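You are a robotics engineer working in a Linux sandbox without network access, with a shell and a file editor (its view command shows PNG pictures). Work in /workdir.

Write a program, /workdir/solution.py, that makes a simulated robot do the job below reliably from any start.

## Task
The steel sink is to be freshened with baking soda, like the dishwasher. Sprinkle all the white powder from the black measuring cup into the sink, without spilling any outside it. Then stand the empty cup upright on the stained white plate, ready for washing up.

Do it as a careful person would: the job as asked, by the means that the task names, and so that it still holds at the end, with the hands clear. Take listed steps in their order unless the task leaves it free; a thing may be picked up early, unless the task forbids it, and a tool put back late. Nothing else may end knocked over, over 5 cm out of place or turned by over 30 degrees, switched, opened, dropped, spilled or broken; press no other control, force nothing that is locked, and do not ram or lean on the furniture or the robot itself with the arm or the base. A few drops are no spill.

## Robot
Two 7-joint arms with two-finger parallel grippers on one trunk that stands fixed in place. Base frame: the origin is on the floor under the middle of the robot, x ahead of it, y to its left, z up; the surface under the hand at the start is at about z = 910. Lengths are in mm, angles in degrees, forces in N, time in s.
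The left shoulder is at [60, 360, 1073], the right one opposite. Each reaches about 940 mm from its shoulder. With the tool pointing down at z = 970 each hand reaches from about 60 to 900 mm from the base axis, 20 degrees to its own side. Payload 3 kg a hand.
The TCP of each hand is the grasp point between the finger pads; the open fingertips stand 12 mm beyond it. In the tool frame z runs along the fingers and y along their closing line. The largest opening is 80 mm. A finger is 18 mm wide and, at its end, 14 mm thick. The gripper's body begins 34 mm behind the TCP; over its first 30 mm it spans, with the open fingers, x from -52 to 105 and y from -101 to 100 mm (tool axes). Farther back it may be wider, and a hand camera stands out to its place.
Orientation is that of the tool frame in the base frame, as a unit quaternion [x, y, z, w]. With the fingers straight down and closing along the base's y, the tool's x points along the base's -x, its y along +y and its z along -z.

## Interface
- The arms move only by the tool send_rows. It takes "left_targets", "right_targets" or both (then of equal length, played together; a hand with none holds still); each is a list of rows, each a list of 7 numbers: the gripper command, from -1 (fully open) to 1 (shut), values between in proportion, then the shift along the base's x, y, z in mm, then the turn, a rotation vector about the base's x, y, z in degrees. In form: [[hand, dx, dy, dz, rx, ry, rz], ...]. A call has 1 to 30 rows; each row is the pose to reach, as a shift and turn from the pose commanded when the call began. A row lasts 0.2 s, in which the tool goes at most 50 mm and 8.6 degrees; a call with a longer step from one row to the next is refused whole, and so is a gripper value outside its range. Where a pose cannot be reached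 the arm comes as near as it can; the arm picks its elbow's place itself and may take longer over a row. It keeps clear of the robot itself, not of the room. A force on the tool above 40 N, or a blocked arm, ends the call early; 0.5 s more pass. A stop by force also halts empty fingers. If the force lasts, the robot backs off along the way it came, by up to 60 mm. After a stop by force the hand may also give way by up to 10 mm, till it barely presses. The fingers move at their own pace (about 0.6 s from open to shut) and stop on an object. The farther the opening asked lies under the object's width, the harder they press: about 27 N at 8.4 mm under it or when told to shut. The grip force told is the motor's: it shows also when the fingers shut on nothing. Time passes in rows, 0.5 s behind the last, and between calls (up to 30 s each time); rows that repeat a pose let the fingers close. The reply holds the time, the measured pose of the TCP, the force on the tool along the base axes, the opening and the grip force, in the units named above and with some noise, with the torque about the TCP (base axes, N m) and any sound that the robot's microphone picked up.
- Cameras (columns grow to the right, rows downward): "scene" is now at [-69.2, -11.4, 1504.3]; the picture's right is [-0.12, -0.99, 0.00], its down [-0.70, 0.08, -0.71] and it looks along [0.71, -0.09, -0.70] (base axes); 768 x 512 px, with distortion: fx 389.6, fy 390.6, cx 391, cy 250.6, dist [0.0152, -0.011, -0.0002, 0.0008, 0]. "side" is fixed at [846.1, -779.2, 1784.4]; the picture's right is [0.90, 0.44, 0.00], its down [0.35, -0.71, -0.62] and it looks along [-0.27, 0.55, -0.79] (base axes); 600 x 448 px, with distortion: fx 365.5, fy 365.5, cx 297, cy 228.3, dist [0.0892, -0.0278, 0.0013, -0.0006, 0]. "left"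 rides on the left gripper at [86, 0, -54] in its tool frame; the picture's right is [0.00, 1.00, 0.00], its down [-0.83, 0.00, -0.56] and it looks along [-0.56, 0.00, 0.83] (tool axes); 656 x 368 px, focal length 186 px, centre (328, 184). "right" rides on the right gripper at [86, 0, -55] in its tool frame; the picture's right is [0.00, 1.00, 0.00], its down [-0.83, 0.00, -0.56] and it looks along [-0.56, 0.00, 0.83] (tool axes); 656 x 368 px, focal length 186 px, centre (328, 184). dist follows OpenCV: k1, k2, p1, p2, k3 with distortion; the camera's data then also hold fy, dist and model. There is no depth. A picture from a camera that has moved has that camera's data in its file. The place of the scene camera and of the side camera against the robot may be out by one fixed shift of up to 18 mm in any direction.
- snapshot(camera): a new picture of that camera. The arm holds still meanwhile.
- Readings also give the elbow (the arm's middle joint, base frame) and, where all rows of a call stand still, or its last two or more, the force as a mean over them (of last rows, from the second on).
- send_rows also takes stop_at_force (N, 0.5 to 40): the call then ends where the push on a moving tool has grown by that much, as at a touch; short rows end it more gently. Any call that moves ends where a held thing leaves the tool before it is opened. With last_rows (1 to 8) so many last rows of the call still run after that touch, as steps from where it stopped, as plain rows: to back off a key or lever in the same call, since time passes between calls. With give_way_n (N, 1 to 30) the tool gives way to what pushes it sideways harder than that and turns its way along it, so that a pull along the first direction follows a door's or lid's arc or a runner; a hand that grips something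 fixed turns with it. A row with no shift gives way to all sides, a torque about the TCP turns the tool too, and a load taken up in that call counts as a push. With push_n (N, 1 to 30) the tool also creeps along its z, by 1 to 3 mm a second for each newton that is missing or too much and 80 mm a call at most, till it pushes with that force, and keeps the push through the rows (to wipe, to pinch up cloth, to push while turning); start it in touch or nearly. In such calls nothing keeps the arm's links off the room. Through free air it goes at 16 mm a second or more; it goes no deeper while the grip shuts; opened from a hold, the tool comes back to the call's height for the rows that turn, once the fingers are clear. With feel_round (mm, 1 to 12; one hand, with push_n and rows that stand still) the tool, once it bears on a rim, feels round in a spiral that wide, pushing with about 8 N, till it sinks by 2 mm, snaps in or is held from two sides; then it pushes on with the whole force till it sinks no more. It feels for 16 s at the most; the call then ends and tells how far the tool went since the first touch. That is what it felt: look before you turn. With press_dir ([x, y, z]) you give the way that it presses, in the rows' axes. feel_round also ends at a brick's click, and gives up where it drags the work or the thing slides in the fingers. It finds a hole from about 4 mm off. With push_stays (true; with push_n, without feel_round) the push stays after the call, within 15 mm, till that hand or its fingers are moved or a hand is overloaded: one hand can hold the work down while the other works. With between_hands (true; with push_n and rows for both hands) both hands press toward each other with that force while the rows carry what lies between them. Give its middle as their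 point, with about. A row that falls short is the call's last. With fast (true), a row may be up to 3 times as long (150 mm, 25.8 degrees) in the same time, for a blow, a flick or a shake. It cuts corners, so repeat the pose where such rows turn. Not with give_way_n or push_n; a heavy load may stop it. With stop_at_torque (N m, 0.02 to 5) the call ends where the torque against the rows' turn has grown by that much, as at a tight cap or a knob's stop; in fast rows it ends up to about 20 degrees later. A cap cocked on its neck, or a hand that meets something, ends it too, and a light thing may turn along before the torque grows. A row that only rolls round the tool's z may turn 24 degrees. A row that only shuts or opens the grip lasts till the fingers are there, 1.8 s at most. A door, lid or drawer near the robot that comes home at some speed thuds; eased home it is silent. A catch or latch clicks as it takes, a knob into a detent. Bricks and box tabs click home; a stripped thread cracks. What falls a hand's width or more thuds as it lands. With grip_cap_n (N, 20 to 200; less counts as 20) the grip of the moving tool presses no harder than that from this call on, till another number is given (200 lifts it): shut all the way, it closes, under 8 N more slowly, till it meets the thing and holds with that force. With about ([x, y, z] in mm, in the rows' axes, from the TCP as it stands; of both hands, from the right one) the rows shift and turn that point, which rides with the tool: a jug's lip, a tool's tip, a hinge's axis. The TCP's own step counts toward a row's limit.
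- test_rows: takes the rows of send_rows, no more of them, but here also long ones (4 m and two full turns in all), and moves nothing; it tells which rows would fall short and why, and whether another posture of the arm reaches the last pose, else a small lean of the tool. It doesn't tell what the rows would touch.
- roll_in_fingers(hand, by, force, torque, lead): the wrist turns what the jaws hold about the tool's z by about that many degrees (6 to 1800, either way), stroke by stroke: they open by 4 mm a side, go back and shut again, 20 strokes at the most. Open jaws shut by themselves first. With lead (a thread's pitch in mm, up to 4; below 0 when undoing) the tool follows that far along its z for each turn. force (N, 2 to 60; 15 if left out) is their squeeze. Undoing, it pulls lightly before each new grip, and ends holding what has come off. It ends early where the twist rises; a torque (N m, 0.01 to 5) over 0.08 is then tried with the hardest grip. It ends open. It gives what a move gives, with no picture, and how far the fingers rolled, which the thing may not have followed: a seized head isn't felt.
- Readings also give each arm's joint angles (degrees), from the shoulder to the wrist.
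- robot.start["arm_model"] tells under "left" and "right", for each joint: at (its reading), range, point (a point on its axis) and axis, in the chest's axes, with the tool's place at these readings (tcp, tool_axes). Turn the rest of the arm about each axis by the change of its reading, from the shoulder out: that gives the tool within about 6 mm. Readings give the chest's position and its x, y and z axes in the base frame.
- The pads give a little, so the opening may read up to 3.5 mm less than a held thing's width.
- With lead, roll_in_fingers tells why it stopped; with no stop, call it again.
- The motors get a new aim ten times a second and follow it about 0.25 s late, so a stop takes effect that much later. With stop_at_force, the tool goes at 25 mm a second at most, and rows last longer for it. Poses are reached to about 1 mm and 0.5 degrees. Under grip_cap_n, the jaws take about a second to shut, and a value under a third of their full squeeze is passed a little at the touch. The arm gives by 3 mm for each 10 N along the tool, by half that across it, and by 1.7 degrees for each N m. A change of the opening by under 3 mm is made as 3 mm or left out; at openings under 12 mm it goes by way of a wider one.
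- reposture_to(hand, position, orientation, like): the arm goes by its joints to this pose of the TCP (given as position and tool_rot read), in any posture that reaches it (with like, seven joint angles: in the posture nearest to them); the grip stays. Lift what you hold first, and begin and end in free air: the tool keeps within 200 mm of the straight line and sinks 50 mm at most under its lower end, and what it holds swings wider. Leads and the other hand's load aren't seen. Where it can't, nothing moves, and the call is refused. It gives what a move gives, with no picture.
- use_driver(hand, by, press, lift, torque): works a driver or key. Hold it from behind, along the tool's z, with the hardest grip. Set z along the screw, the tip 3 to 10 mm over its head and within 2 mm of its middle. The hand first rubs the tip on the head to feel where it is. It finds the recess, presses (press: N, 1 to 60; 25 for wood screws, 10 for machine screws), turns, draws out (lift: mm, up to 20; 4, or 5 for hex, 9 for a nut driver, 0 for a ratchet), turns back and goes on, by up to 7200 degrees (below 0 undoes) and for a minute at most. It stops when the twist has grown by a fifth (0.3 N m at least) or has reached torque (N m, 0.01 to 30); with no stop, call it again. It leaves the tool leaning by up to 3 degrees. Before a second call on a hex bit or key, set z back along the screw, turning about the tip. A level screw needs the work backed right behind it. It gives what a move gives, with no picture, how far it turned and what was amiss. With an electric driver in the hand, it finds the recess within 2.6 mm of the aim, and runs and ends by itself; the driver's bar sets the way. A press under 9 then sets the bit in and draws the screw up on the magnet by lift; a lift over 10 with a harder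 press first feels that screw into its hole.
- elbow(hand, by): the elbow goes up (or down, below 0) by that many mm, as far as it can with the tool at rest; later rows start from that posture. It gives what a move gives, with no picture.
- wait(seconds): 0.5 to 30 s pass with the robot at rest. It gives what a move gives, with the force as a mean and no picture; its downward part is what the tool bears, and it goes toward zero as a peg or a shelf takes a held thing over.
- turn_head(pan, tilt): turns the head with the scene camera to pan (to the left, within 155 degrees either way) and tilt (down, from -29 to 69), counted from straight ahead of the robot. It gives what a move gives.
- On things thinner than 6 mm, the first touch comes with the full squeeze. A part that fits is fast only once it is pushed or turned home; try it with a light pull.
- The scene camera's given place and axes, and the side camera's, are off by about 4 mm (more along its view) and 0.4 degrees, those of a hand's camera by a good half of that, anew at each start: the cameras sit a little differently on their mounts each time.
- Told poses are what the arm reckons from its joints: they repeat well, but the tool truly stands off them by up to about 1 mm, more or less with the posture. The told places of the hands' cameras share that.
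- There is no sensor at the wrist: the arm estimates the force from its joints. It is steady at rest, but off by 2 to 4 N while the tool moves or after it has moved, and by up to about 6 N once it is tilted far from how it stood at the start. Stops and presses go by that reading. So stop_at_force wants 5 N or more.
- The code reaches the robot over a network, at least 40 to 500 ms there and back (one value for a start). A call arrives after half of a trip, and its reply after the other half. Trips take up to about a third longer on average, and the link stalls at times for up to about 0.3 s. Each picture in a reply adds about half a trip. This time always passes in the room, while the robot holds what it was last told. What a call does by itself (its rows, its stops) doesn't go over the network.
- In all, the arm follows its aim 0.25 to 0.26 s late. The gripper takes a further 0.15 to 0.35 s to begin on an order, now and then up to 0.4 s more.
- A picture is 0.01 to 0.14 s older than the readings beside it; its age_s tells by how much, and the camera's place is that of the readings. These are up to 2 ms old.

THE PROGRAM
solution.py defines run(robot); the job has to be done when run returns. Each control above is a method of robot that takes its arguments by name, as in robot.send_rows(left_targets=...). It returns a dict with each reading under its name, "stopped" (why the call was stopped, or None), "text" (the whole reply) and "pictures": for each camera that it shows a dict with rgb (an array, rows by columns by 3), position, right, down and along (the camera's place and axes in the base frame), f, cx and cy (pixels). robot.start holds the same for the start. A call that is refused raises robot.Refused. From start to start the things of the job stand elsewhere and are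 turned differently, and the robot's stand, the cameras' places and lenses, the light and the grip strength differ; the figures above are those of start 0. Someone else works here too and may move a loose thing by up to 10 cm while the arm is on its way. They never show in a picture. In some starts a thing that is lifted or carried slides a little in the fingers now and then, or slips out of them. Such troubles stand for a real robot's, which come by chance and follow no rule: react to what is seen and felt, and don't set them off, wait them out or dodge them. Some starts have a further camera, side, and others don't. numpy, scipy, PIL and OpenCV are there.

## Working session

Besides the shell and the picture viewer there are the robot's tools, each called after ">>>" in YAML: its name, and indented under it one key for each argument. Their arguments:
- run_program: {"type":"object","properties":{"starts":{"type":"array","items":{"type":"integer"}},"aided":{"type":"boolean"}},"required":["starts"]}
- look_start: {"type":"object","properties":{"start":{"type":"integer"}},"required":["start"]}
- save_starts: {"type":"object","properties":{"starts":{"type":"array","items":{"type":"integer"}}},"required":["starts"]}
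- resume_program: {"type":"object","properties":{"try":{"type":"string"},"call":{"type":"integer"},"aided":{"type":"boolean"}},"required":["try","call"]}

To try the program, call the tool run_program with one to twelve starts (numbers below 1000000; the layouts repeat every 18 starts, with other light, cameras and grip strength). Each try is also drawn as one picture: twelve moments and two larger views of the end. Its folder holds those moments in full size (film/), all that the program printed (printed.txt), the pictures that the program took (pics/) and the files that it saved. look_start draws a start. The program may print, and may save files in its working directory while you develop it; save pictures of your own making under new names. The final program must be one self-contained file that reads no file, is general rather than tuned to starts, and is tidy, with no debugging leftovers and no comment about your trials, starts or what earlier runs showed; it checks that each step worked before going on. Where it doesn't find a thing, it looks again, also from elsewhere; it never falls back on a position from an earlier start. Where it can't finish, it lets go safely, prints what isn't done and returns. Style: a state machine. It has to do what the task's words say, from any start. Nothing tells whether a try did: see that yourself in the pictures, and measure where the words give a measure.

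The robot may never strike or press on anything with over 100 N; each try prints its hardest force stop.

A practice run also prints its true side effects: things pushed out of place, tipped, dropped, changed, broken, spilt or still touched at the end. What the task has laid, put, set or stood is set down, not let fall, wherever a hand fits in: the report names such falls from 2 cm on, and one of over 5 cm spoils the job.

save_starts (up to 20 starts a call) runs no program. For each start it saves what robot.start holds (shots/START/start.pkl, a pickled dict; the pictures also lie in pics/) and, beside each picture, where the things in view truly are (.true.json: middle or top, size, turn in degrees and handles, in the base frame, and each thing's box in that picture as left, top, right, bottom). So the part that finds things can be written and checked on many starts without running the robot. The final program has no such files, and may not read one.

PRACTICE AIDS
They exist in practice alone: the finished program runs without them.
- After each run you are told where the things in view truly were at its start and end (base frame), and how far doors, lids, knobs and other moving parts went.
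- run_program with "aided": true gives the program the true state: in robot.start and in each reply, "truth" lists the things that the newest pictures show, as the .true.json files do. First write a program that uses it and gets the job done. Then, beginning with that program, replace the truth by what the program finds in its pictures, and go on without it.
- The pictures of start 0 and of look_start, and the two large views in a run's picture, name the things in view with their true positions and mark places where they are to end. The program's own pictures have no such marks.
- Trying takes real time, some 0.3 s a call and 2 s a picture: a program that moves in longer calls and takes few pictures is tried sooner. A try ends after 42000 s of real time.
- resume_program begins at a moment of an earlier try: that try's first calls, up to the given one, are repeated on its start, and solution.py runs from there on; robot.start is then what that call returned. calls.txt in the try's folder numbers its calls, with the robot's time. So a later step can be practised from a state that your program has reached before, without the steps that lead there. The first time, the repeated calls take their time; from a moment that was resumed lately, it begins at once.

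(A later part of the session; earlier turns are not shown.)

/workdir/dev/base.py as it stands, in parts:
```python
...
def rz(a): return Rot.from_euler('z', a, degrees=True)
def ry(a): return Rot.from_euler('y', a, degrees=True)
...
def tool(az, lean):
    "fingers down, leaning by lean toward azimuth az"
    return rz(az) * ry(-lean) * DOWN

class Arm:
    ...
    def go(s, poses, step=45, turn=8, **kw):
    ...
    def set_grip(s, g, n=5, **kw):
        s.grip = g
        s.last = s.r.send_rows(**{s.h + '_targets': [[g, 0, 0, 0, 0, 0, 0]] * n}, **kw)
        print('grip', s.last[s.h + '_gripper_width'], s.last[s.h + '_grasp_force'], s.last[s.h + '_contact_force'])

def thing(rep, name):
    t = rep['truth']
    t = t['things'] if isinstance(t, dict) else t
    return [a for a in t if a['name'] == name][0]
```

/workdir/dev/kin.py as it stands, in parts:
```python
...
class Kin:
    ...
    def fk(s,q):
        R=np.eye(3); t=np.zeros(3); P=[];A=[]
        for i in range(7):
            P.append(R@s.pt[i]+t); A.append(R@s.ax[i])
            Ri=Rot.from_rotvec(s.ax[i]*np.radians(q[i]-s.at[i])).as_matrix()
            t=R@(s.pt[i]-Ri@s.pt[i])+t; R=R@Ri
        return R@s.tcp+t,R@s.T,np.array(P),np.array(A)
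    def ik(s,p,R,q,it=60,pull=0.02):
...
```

```bash
cd /workdir; head -20 runs/003_start0/printed.txt; cat > dev/mont.py <<'EOF'
import cv2,numpy as np,glob,sys
def mont(ims,cols,out,scale=1.0):
    ims=[cv2.resize(a,None,fx=scale,fy=scale,interpolation=cv2.INTER_AREA if scale<1 else cv2.INTER_CUBIC) for a in ims]
    h=max(a.shape[0] for a in ims); w=max(a.shape[1] for a in ims)
    rows=(len(ims)+cols-1)//cols
    M=np.zeros((rows*h,cols*w,3),np.uint8)
    for i,a in enumerate(ims):
        if a.ndim==2: a=cv2.cvtColor(a,cv2.COLOR_GRAY2BGR)
        M[i//cols*h:i//cols*h+a.shape[0],i%cols*w:i%cols*w+a.shape[1]]=a
    cv2.imwrite(out,M)
if __name__=='__main__':
    cols=int(sys.argv[1]); scale=float(sys.argv[2]); fs=sys.argv[3:]
    ims=[]
    for f in fs:
        a=cv2.imread(f); cv2.putText(a,f.split('/')[-1][:-4],(4,16),0,0.55,(0,255,255),1); ims.append(a)
    mont(ims,cols,'/workdir/pics/a.png',scale)
EOF
python3 dev/mont.py 4 0.65 $(ls runs/003_start0/pics/*right.png | tail -14)
```

```text
at 3.0 [ 299.1  600.4 1300.8] err 1.3 0.3 [5.9, -45.2, -29.3, 117.5, -20.6, 102.8, -20.5] [0.3, 0.7, 0.1] 80.1
at 7.2 [ 634.9  -76.5 1060.1] err 0.7 0.3 [8.1, 17.6, 20.5, 98.0, -6.9, 65.5, -109.6] [0.4, 0.9, 1.0] 51.9
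at 9.1 [635.5 -76.7 959.7] err 0.6 0.3 [8.6, 24.0, 19.5, 104.2, -9.5, 53.7, -107.8] [0.8, -0.3, -0.1] 51.9
grip 22.2 26.9 [0.9, -1.0, -0.2]
at 12.8 [634.6 -77.3 990.5] err 0.7 0.1 [8.2, 21.4, 20.1, 103.2, -8.5, 56.8, -108.5] [2.2, -1.7, -0.6] 22.2
{'name': 'measuring cup', 'centre': [660.0, -98.0, 969.0], 'size': [140.0, 81.0, 55.0], 'yaw': 140.0, 'tilt': 0, 'foot_top_z': [941.0, 997.0], 'handles': [[625.0, -69.0, 993.0]]}
at 15.9 [ 627.   192.3 1017.9] err 75.0 10.7 [41.1, 66.0, 13.8, 22.2, -12.8, 92.1, -54.5] [1.6, -0.2, 0.2] 22.2
at 17.6 [ 625.   226.3 1038. ] err 48.7 20.3 [41.5, 65.8, 11.8, 21.6, -3.4, 85.8, -49.5] [-0.1, 0.5, -1.0] 22.2
30 [289.0, -134.0, 1129.2] None
{'name': 'measuring cup', 'centre': [629.0, 198.0, 1011.0], 'size': [140.0, 81.0, 55.0], 'yaw': 95.0, 'tilt': 11, 'foot_top_z': [970.0, 1051.0], 'handles': [[625.0, 238.0, 1043.0]]}
at 22.6 [ 626.   233.9 1104.9] err 0.5 0.3 [21.0, 38.7, 29.5, 76.2, 31.0, 38.5, -70.2] [0.5, -1.6, -2.2] 21.9
50 [282.0, -231.2, 1274.1] None
{'name': 'measuring cup', 'centre': [626.0, 230.0, 1066.0], 'size': [140.0, 81.0, 55.0], 'yaw': 90.0, 'tilt': 50, 'foot_top_z': [995.0, 1138.0], 'handles': [[626.0, 241.0, 1117.0]]}
at 26.5 [ 625.9  204.6 1123.7] err 0.5 0.2 [2.8, 39.2, 49.5, 87.1, 56.1, 30.1, -98.9] [1.5, -2.2, -0.2] 22.2
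70 [297.9, -285.0, 1284.2] None
{'name': 'measuring cup', 'centre': [626.0, 215.0, 1086.0], 'size': [140.0, 81.0, 55.0], 'yaw': 90.0, 'tilt': 70, 'foot_top_z': [1011.0, 1162.0], 'handles': [[626.0, 207.0, 1138.0]]}
at 29.8 [ 625.4  188.1 1130.1] err 0.9 0.4 [-5.2, 41.5, 57.3, 90.4, 68.9, 31.3, -114.5] [0.4, -1.6, -0.8] 22.2
80 [308.0, -313.1, 1280.0] None
{'name': 'measuring cup', 'centre': [626.0, 204.0, 1095.0], 'size': [140.0, 81.0, 55.0], 'yaw': 94.0, 'tilt': 80, 'foot_top_z': [1021.0, 1169.0], 'handles': [[626.0, 188.0, 1144.0]]}
at 33.1 [ 625.   170.8 1132.7] err 1.5 0.2 [-12.6, 46.2, 64.3, 93.2, 78.5, 34.9, -127.6] [1.0, -2.8, -1.6] 21.9
```

View /workdir/pics/a.png

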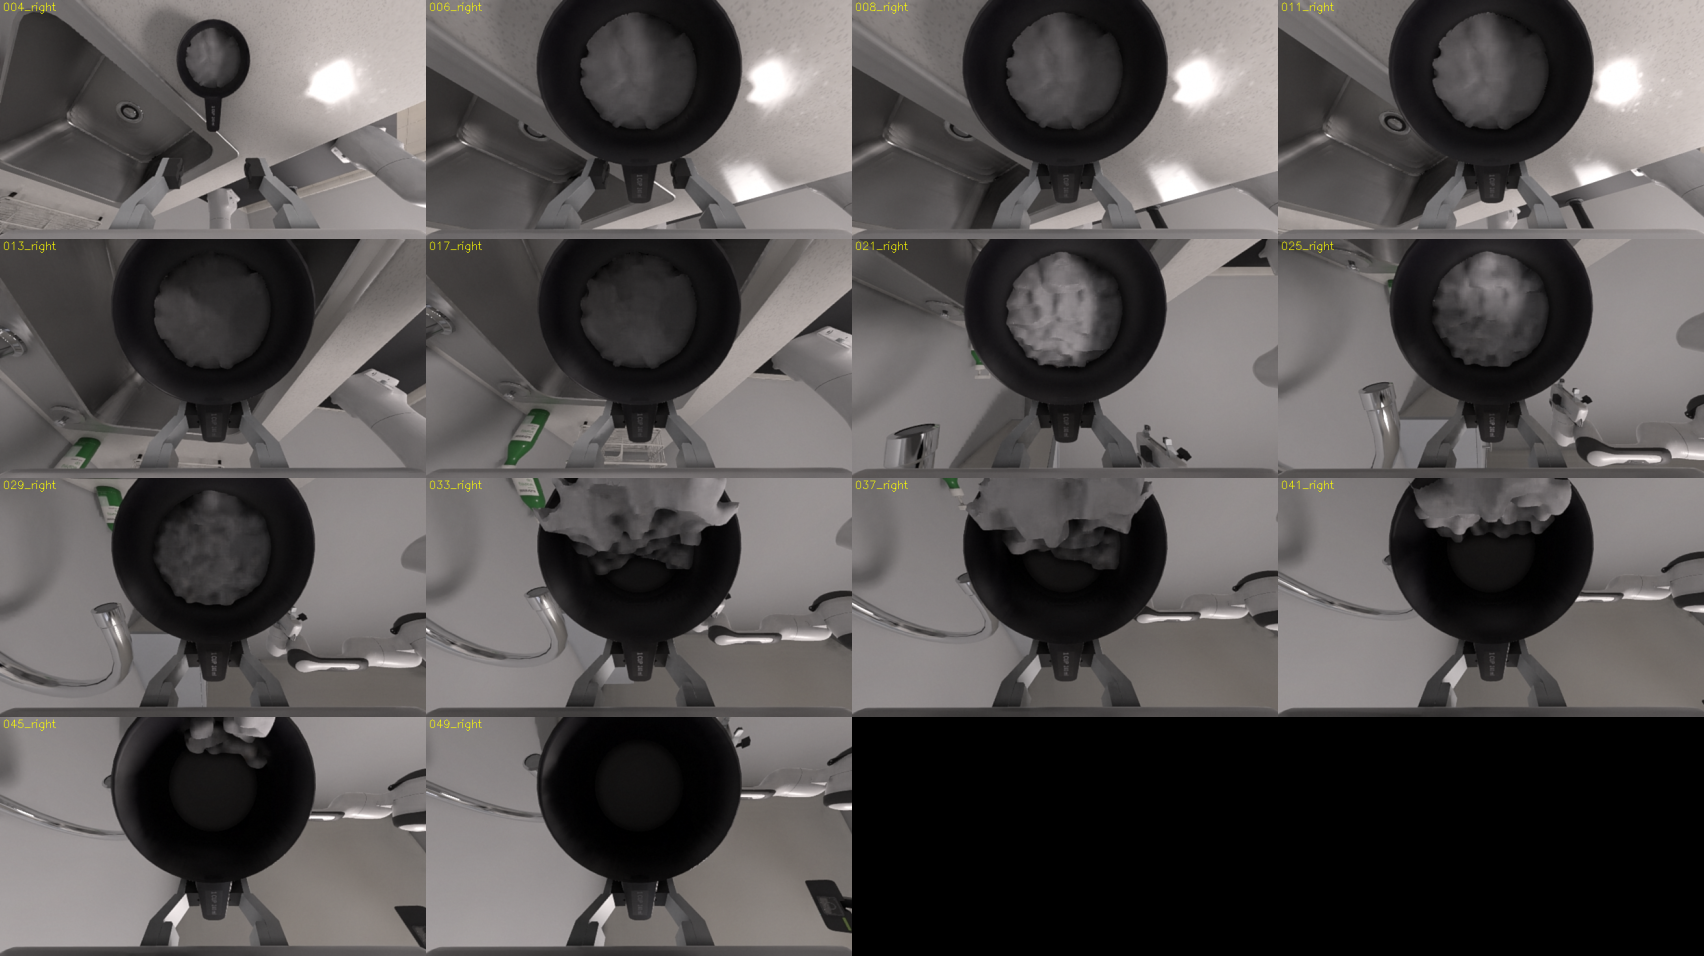

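View /workdir/runs/003_start0/film.png

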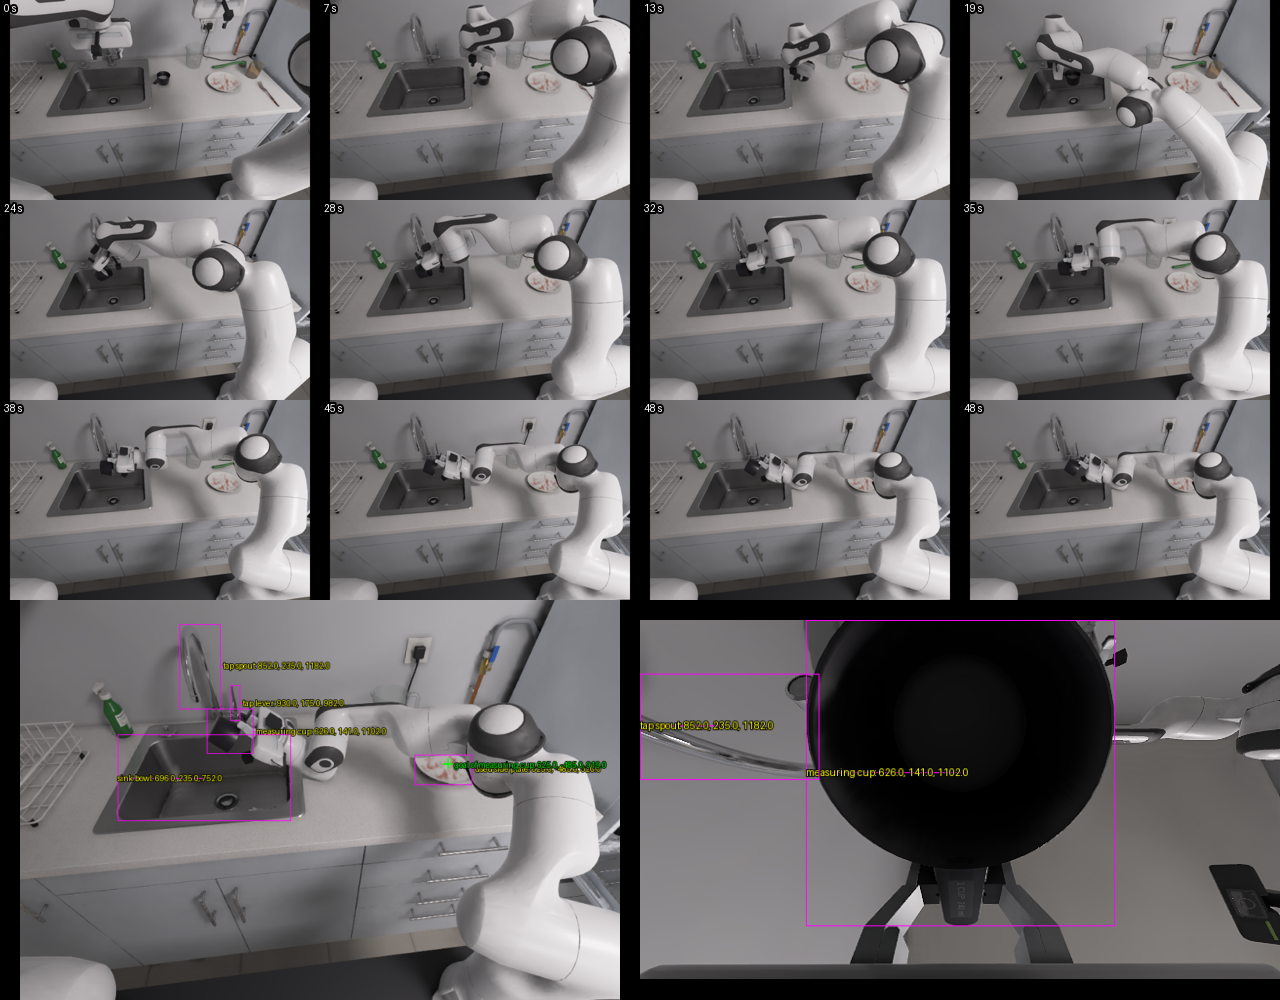

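```bash
cd /workdir; python3 -c "
import cv2,glob,sys
sys.path.insert(0,'dev')
from mont import mont
fs=sorted(glob.glob('runs/003_start0/pics/*scene.png'))[-6:]
mont([cv2.convertScaleAbs(cv2.imread(f)[100:320,150:450],alpha=1.5) for f in fs],3,'pics/a.png',1.9)
"; ls runs/003_start0/film; python3 -c "
import cv2;print(cv2.imread('/workdir/runs/003_start0/film/11_48s.png').shape)"
```

```text
00_0s.png
01_7s.png
02_13s.png
03_19s.png
04_24s.png
05_28s.png
06_32s.png
07_35s.png
08_38s.png
09_45s.png
10_48s.png
11_48s.png
(400, 640, 3)
```

View /workdir/pics/a.png

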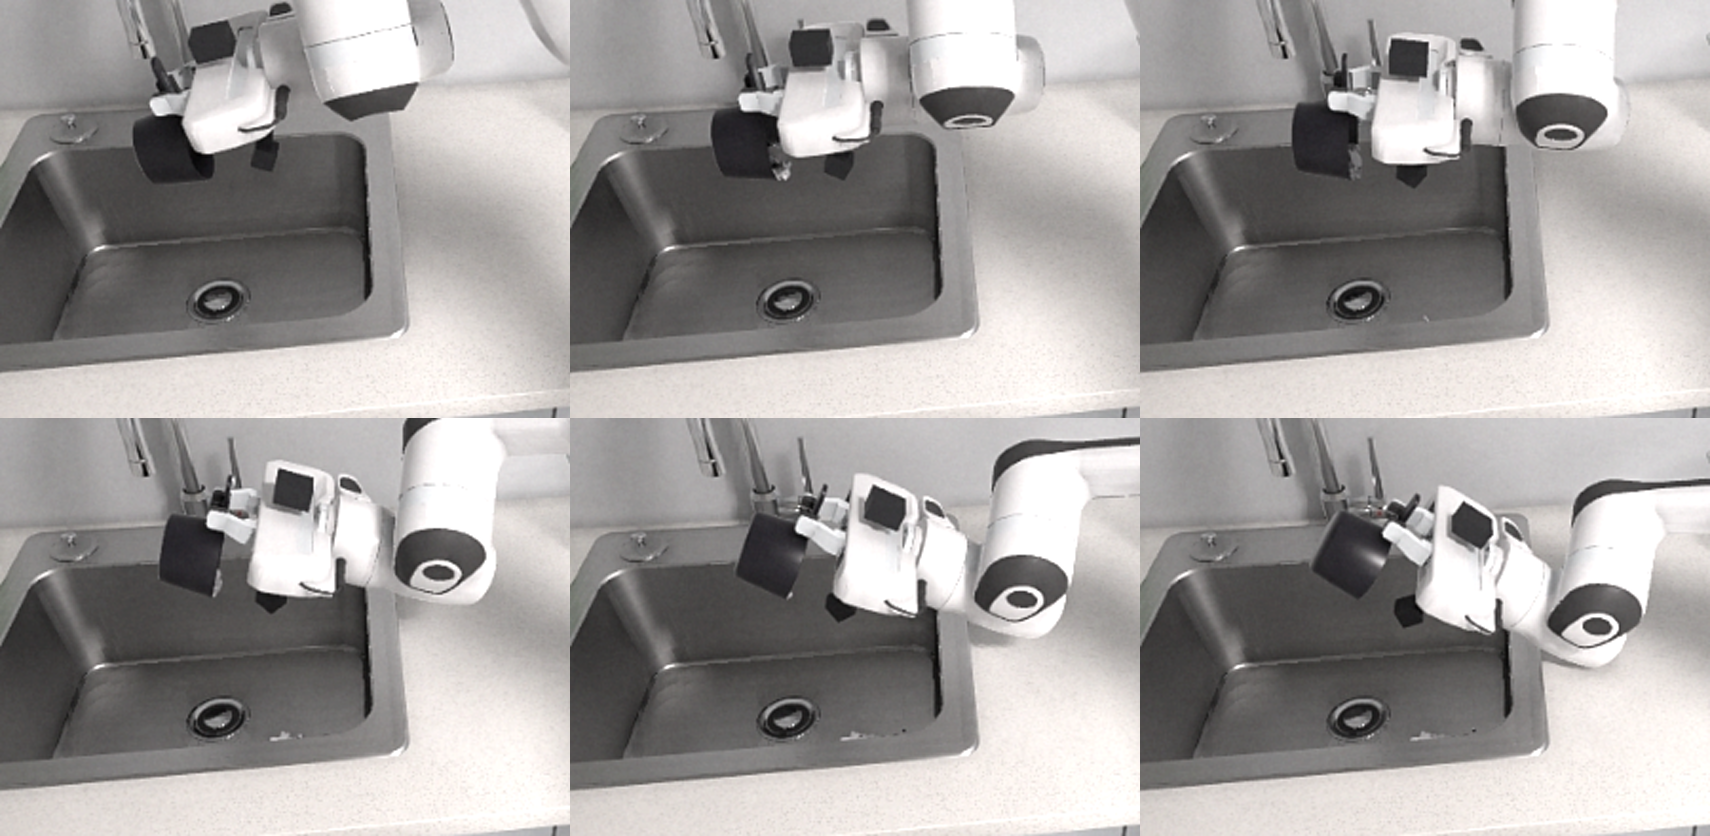

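```bash
cd /workdir; cat > dev/vis0.py <<'EOF'
import numpy as np, cv2, pickle, json, glob
def project(cam,P):
    d=np.asarray(P,float)-cam['position']
    z=d@cam['along']; z=np.where(z>1,z,np.nan)
    x=d@cam['right']/z; y=d@cam['down']/z
    if 'dist' in cam:
        k1,k2,p1,p2,k3=cam['dist']; r=x*x+y*y; k=1+r*(k1+r*(k2+r*k3))
        x,y=x*k+2*p1*x*y+p2*(r+2*x*x), y*k+p1*(r+2*y*y)+2*p2*x*y
    return np.stack([cam['cx']+cam['f']*x,cam['cy']+cam.get('fy',cam['f'])*y],-1)
def rect(cam,z,x0,x1,y0,y1,res):
    X,Y=np.meshgrid(np.arange(x1,x0,-res),np.arange(y1,y0,-res),indexing='ij')
    uv=np.nan_to_num(project(cam,np.stack([X,Y,np.full(X.shape,z)],-1)),nan=-9).astype(np.float32)
    return cv2.remap(cam['rgb'],uv[...,0],uv[...,1],cv2.INTER_LINEAR)
def load(i):
    s=pickle.load(open(f'/workdir/shots/{i}/start.pkl','rb')); T={}
    for f in glob.glob(f'/workdir/shots/{i}/pics/*.true.json'):
        for t in json.load(open(f))['things']: T[t['name']]=t
    return s,T
EOF
cd dev; python3 -c "
from vis0 import *
from mont import mont
ims=[]
for i,c in ((0,'scene'),(0,'left'),(5,'scene'),(10,'scene')):
    s,T=load(i); sx,sy,_=T['sink bowl']['centre']
    a=rect(s['pictures'][c],910,sx-400,sx+400,sy-1100,sy+500,2)[...,::-1].copy()
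    for k in range(0,800,50): cv2.line(a,(k,0),(k,8),(0,255,255)); cv2.line(a,(k,196),(k,204),(0,255,255))
    for k in range(0,400,50): cv2.line(a,(246,k),(254,k),(0,255,255))
    cv2.rectangle(a,(250-117,200-95),(250+117,200+95),(0,0,255))
    ims.append(a)
mont(ims,2,'../pics/a.png',1)
"
```

```text
(no output)
```

View /workdir/pics/a.png

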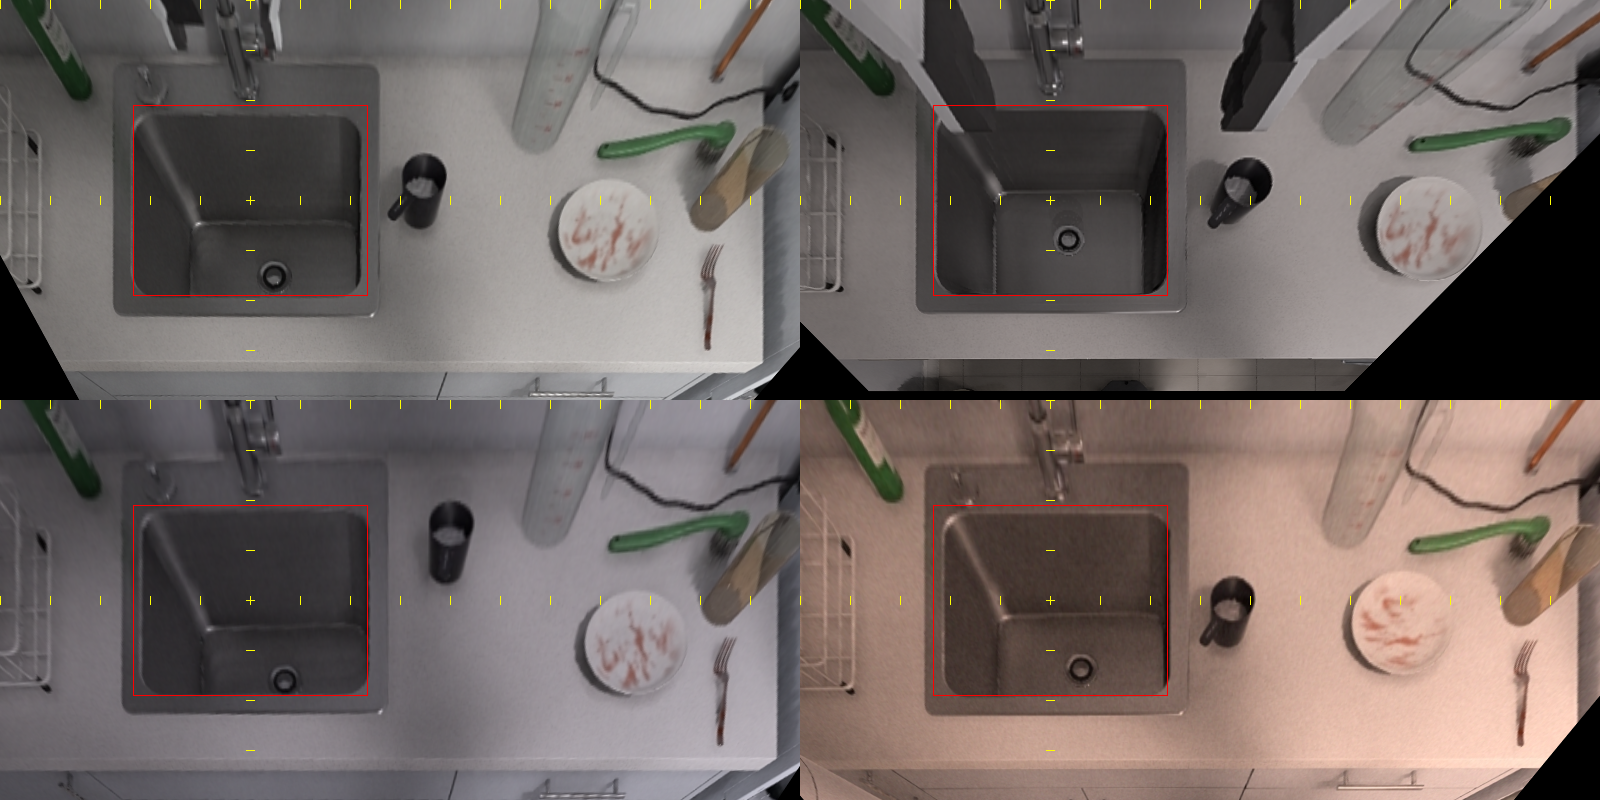

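```bash
cd /workdir; cat > dev/k2.py <<'EOF'
from kin import *
from base import *
K=Kin('right')
def follow(poses,q):
    x,X,_,_=K.fk(q); X=Rot.from_matrix(X); out=[]
    for p,R in poses:
        p=np.array(p,float); rv=(R*X.inv()).as_rotvec(); n=int(max(np.linalg.norm(p-x)/40,np.degrees(np.linalg.norm(rv))/10))+1
        for i in range(1,n+1):
            q,e,a,P=K.ik(x+(p-x)*i/n,Rot.from_rotvec(rv*i/n)*X,q,it=14)
        x,X=p,R
        print('  ',p.round(),q.round(),round(e,1),round(a,1),'elb',P[3].round(),'wr',P[5].round(),np.linalg.norm(P[5]-[60,-360,1073]).round())
    return q
def pose(lip,d,th,lam):
    C=rz(d)*ry(-th)
    return np.array(lip)+C.apply([102,0,-5]),C*tool(0,-lam)
for sx,sy in ((747,335),(647,235)):
 for lam in (0,25):
  print(sx,sy,lam)
  follow([([600,-100,1050],tool(100,0)),pose([600,-100,990],170,0,lam),pose([sx-60,sy-190,990],165,0,lam),pose([sx-90,sy-150,980],135,40,lam),pose([sx-95,sy-110,980],105,75,lam),pose([sx-95,sy-80,1000],95,105,lam),pose([sx-95,sy-60,1100-2*lam],90,140,lam)],K.at)
EOF
cd dev; python3 k2.py
```

```text
747 335 0
   [ 600. -100. 1050.] [ 15.  10.  11. 109.  -2.  61. -73.] 0.0 0.0 elb [ 186. -309. 1370.] wr [ 522. -140. 1257.] 544.0
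   [500. -82. 985.] [  15.    2.   17.  130.   -1.   48. -137.] 0.0 0.0 elb [ 138. -314. 1387.] wr [ 426. -130. 1192.] 448.0
   [588. 171. 985.] [  33.   44.   19.   68.  -14.   70. -114.] 0.0 0.0 elb [ 277. -189. 1248.] wr [ 534.  103. 1192.] 673.0
   [ 599.  243. 1042.] [ 28.  67.  38.  29.   5.  88. -90.] 14.7 0.9 elb [ 315. -166. 1135.] wr [ 618.   77. 1196.] 719.0
   [ 644.  255. 1077.] [  8.  63.  57.  63.  32.  46. -94.] 0.0 0.0 elb [ 351. -252. 1174.] wr [ 611.   41. 1137.] 684.0
   [ 654.  234. 1100.] [  -4.   75.   76.   74.   58.   37. -128.] 0.0 0.0 elb [ 376. -304. 1133.] wr [ 604.   14. 1099.] 660.0
   [ 652.  200. 1169.] [  -6.   83.   80.   73.   82.   61. -153.] 0.0 0.0 elb [ 382. -309. 1096.] wr [ 612.    7. 1061.] 663.0
747 335 25
   [ 600. -100. 1050.] [ 15.  10.  11. 109.  -2.  61. -73.] 0.0 0.0 elb [ 186. -309. 1370.] wr [ 522. -140. 1257.] 544.0
   [500. -82. 985.] [  19.   -3.   15.  141.  -36.   28. -106.] 0.0 0.0 elb [ 111. -320. 1393.] wr [ 377. -147. 1162.] 393.0
   [588. 171. 985.] [ 35.  37.  20.  83. -42.  57. -94.] 0.0 0.0 elb [ 253. -194. 1278.] wr [ 476.  111. 1170.] 636.0
   [ 599.  243. 1042.] [ 38.  61.  21.  30.  -4.  88. -87.] 17.3 0.8 elb [ 290. -143. 1157.] wr [ 564.  127. 1235.] 719.0
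   [ 644.  255. 1077.] [ 22.  56.  35.  51.  19.  57. -75.] 0.0 0.0 elb [ 321. -204. 1192.] wr [ 607.   66. 1193.] 703.0
   [ 654.  234. 1100.] [   2.   57.   59.   75.   48.   34. -104.] 0.0 0.0 elb [ 346. -279. 1210.] wr [ 586.   27. 1157.] 658.0
   [ 652.  200. 1119.] [ -11.   76.   78.   81.   74.   41. -144.] 0.0 0.0 elb [ 380. -340. 1135.] wr [ 601.  -18. 1097.] 640.0
647 235 0
   [ 600. -100. 1050.] [ 15.  10.  11. 109.  -2.  61. -73.] 0.0 0.0 elb [ 186. -309. 1370.] wr [ 522. -140. 1257.] 544.0
   [500. -82. 985.] [  15.    2.   17.  130.   -1.   48. -137.] 0.0 0.0 elb [ 138. -314. 1387.] wr [ 426. -130. 1192.] 448.0
   [488.  71. 985.] [  24.   17.   22.  111.   -8.   54. -115.] 0.0 0.0 elb [ 196. -265. 1354.] wr [ 432.    4. 1192.] 534.0
   [ 499.  143. 1042.] [  16.   28.   28.   93.   30.   68. -106.] 0.0 0.0 elb [ 252. -265. 1320.] wr [ 521.    2. 1216.] 603.0
   [ 544.  155. 1077.] [   2.   28.   39.  103.   76.   53. -121.] 0.0 0.0 elb [ 261. -302. 1324.] wr [ 520.  -46. 1175.] 566.0
   [ 554.  134. 1100.] [ -11.   34.   48.  110.  104.   66. -146.] 0.0 0.0 elb [ 289. -340. 1306.] wr [ 524.  -89. 1117.] 540.0
   [ 552.  100. 1169.] [ -18.   46.   57.  112.  114.   91. -161.] 0.0 0.0 elb [ 328. -376. 1260.] wr [ 524.  -97. 1064.] 533.0
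647 235 25
   [ 600. -100. 1050.] [ 15.  10.  11. 109.  -2.  61. -73.] 0.0 0.0 elb [ 186. -309. 1370.] wr [ 522. -140. 1257.] 544.0
   [500. -82. 985.] [  19.   -3.   15.  141.  -36.   28. -106.] 0.0 0.0 elb [ 111. -320. 1393.] wr [ 377. -147. 1162.] 393.0
   [488.  71. 985.] [ 28.  13.  23. 119. -41.  45. -88.] 0.0 0.0 elb [ 175. -264. 1364.] wr [ 385.    8. 1174.] 501.0
   [ 499.  143. 1042.] [ 21.  25.  29.  93.   4.  64. -89.] 0.0 0.0 elb [ 231. -253. 1330.] wr [ 476.   42. 1241.] 602.0
   [ 544.  155. 1077.] [  6.  24.  38. 101.  44.  45. -94.] 0.0 0.0 elb [ 242. -289. 1335.] wr [ 499.  -17. 1215.] 575.0
   [ 554.  134. 1100.] [ -12.   26.   53.  109.   86.   46. -127.] 0.0 0.0 elb [ 252. -332. 1336.] wr [ 501.  -67. 1188.] 542.0
   [ 552.  100. 1119.] [ -24.   39.   61.  116.  108.   69. -155.] 0.0 0.0 elb [ 299. -389. 1294.] wr [ 515. -121. 1104.] 515.0
```

```bash
cd /workdir; cat > dev/e3.py <<'EOF'
SH = np.array([60, -360, 1073.])
def unit(a): return np.array([np.cos(np.radians(a)), np.sin(np.radians(a)), 0])
def wrap(a, lo): return (a - lo) % 360 + lo
def run(robot):
    L = Arm(robot, 'left'); A = Arm(robot, 'right')
    sink = thing(robot.start, 'sink bowl'); sx, sy, _ = sink['centre']
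    known = {}
    def upd(rep):
        for t in rep['truth']: known[t['name']] = t
    upd(robot.start)
    def cup():
        upd(A.last); t = known['measuring cup']
        c = np.array(t['centre']) - 29.5 * unit(t['yaw']); c[2] = 965
        return c, t['yaw']
    def log(tag):
        upd(A.last); t = known['measuring cup']
        print('#', tag, A.last['time_s'], 'in hand', A.R.inv().apply(np.array(t['centre']) - A.p).round(), A.R.inv().apply(np.array(t['handles'][0]) - A.p).round(), 'tilt', t['tilt'], 'w', A.last['right_gripper_width'], A.last['right_grasp_force'], 'cup', t['centre'], 'plate', known['used side plate']['centre'], [l for l in A.last['text'].split('\n') if 'sound' in l or 'hear' in l])
    L.go([([300, 600, 1300], L.R)]); A.last = L.last
    def grasp(c, yaw, flip, lam):
        return c + 62 * unit(yaw) - [0, 0, 5], rz(yaw) * tool(0, -lam) * rz(180 * flip)
    def cost(c, yaw, flip, lam):
        p, R = grasp(c, yaw, flip, lam)
        w = p - R.apply([0, 0, 207]) - SH
        fa = np.degrees(np.arctan2(w[1], w[0])); w = w - 88 * unit(fa)
        j7 = wrap(fa + 5 - yaw - 180 * flip, -225)
        return np.linalg.norm(w) < 700 and -190 < j7 < 100
    def turn_path(p, az):
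        x = A.R.apply([-1, 0, 0]); a0 = wrap(np.degrees(np.arctan2(x[1], x[0])), -105); az = wrap(az, -105)
        n = int(abs(az - a0) / 60) + 1
        return [(A.p + (p - A.p) * i / n, tool(a0 + (az - a0) * i / n, 0)) for i in range(1, n + 1)]
    for attempt in range(4):
        c, yaw = cup()
        opts = [(0, 25), (0, 12), (0, 0), (1, 0), (1, -15), (0, -15), (1, -25), (0, -25)]
        flip, lam = [o for o in opts if cost(c, yaw, *o)][0]
        print('plan', c, yaw, flip, lam)
        p, R = grasp(c, yaw, flip, lam)
        A.grip = -0.3
        hov = p + [0, 0, 110] - 25 * unit(35)
        A.go(turn_path(hov, yaw + 180 * flip)[:-1] + [(hov, R)])
        robot.snapshot(camera='right')
        log('hover')
        c2, yaw2 = cup()
        if np.linalg.norm(c2 - c) > 5 or abs(yaw2 - yaw) > 3:
            print('MOVED', c2, yaw2); continue
        A.go([(p + [0, 0, 40], R), (p, R)], step=20)
        A.set_grip(1); log('shut')
        A.go([(p + [0, 0, 25], R)], step=10); log('lift')
        robot.snapshot(camera='right')
        G = rz(-yaw) * R
        def at(c, d, th=0):
            C = rz(d) * ry(-th)
            return np.array(c) + C.apply([62, 0, -5]), C * G
        def swing(c0, d0, c1, d1):
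            d0 = wrap(d0 + 180 * flip, -105) - 180 * flip; d1 = wrap(d1 + 180 * flip, -105) - 180 * flip
            n = int(abs(d1 - d0) / 20) + 1
            return [at(np.array(c0) + (np.array(c1) - c0) * i / n, d0 + (d1 - d0) * i / n) for i in range(1, n + 1)]
        if flip == 0 and lam >= 0: break
        spot = np.array([sx - 110, sy - 370, 990]); d = 190 if flip else 150
        A.go(swing(c + [0, 0, 25], yaw, spot, d), step=30, turn=6); log('carry')
        A.go([at(spot - [0, 0, 26], d)], step=8); log('down')
        A.set_grip(-0.3); log('open')
        A.go([(A.p + [0, 0, 110], A.R)]); log('up')
    def lip(l, d, th):
        return at(np.array(l) + (rz(d) * ry(-th)).apply([40, 0, 0]), d, th)
    entry = np.array([sx - 95, sy - 330, 990])
    A.go(swing(c + [0, 0, 25], yaw, entry, 160), step=30, turn=6); log('entry')
    way = [lip([sx - 60, sy - 190, 990], 160, 0), lip([sx - 85, sy - 160, 980], 145, 35), lip([sx - 95, sy - 120, 980], 110, 70),
           lip([sx - 95, sy - 90, 1000], 97, 105), lip([sx - 95, sy - 70, 1100 - 2 * lam], 90, 140)]
    rows = [[1, *(p - A.p), *np.degrees((R * A.R.inv()).as_rotvec())] for p, R in way]
    if True: print(robot.test_rows(right_targets=[[float(v) for v in r] for r in rows])['text'])
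    for i, w in enumerate(way):
        A.go([w], step=25, turn=4); log('pour%d' % i)
    robot.snapshot(camera='right'); robot.snapshot(camera='scene')
    A.go(way[-2::-1], step=35, turn=7); log('back')
    A.last = robot.snapshot(camera='scene') if 0 else A.last
    A.go([at(entry + [0, 0, 20], 160)], step=35); log('entry')
    pl = np.array(known['used side plate']['centre'], float); pl[2] = 919 + 55 + 35
    A.go(swing(entry + [0, 0, 20], 160, pl, 130 if pl[0] > 560 else 100), step=35); log('over plate')
    robot.snapshot(camera='right')
    A.go([(A.p - [0, 0, 25], A.R)], step=10); log('low')
    A.go([(A.p - [0, 0, 22], A.R)], step=3, stop_at_force=5); log('touch')
    A.set_grip(-0.3); log('open')
    A.go([(A.p + [0, 0, 150], A.R)]); log('up')
    robot.snapshot(camera='right'); robot.snapshot(camera='scene')
EOF
cat dev/base.py dev/e3.py > solution.py
```

```text
(no output)
```

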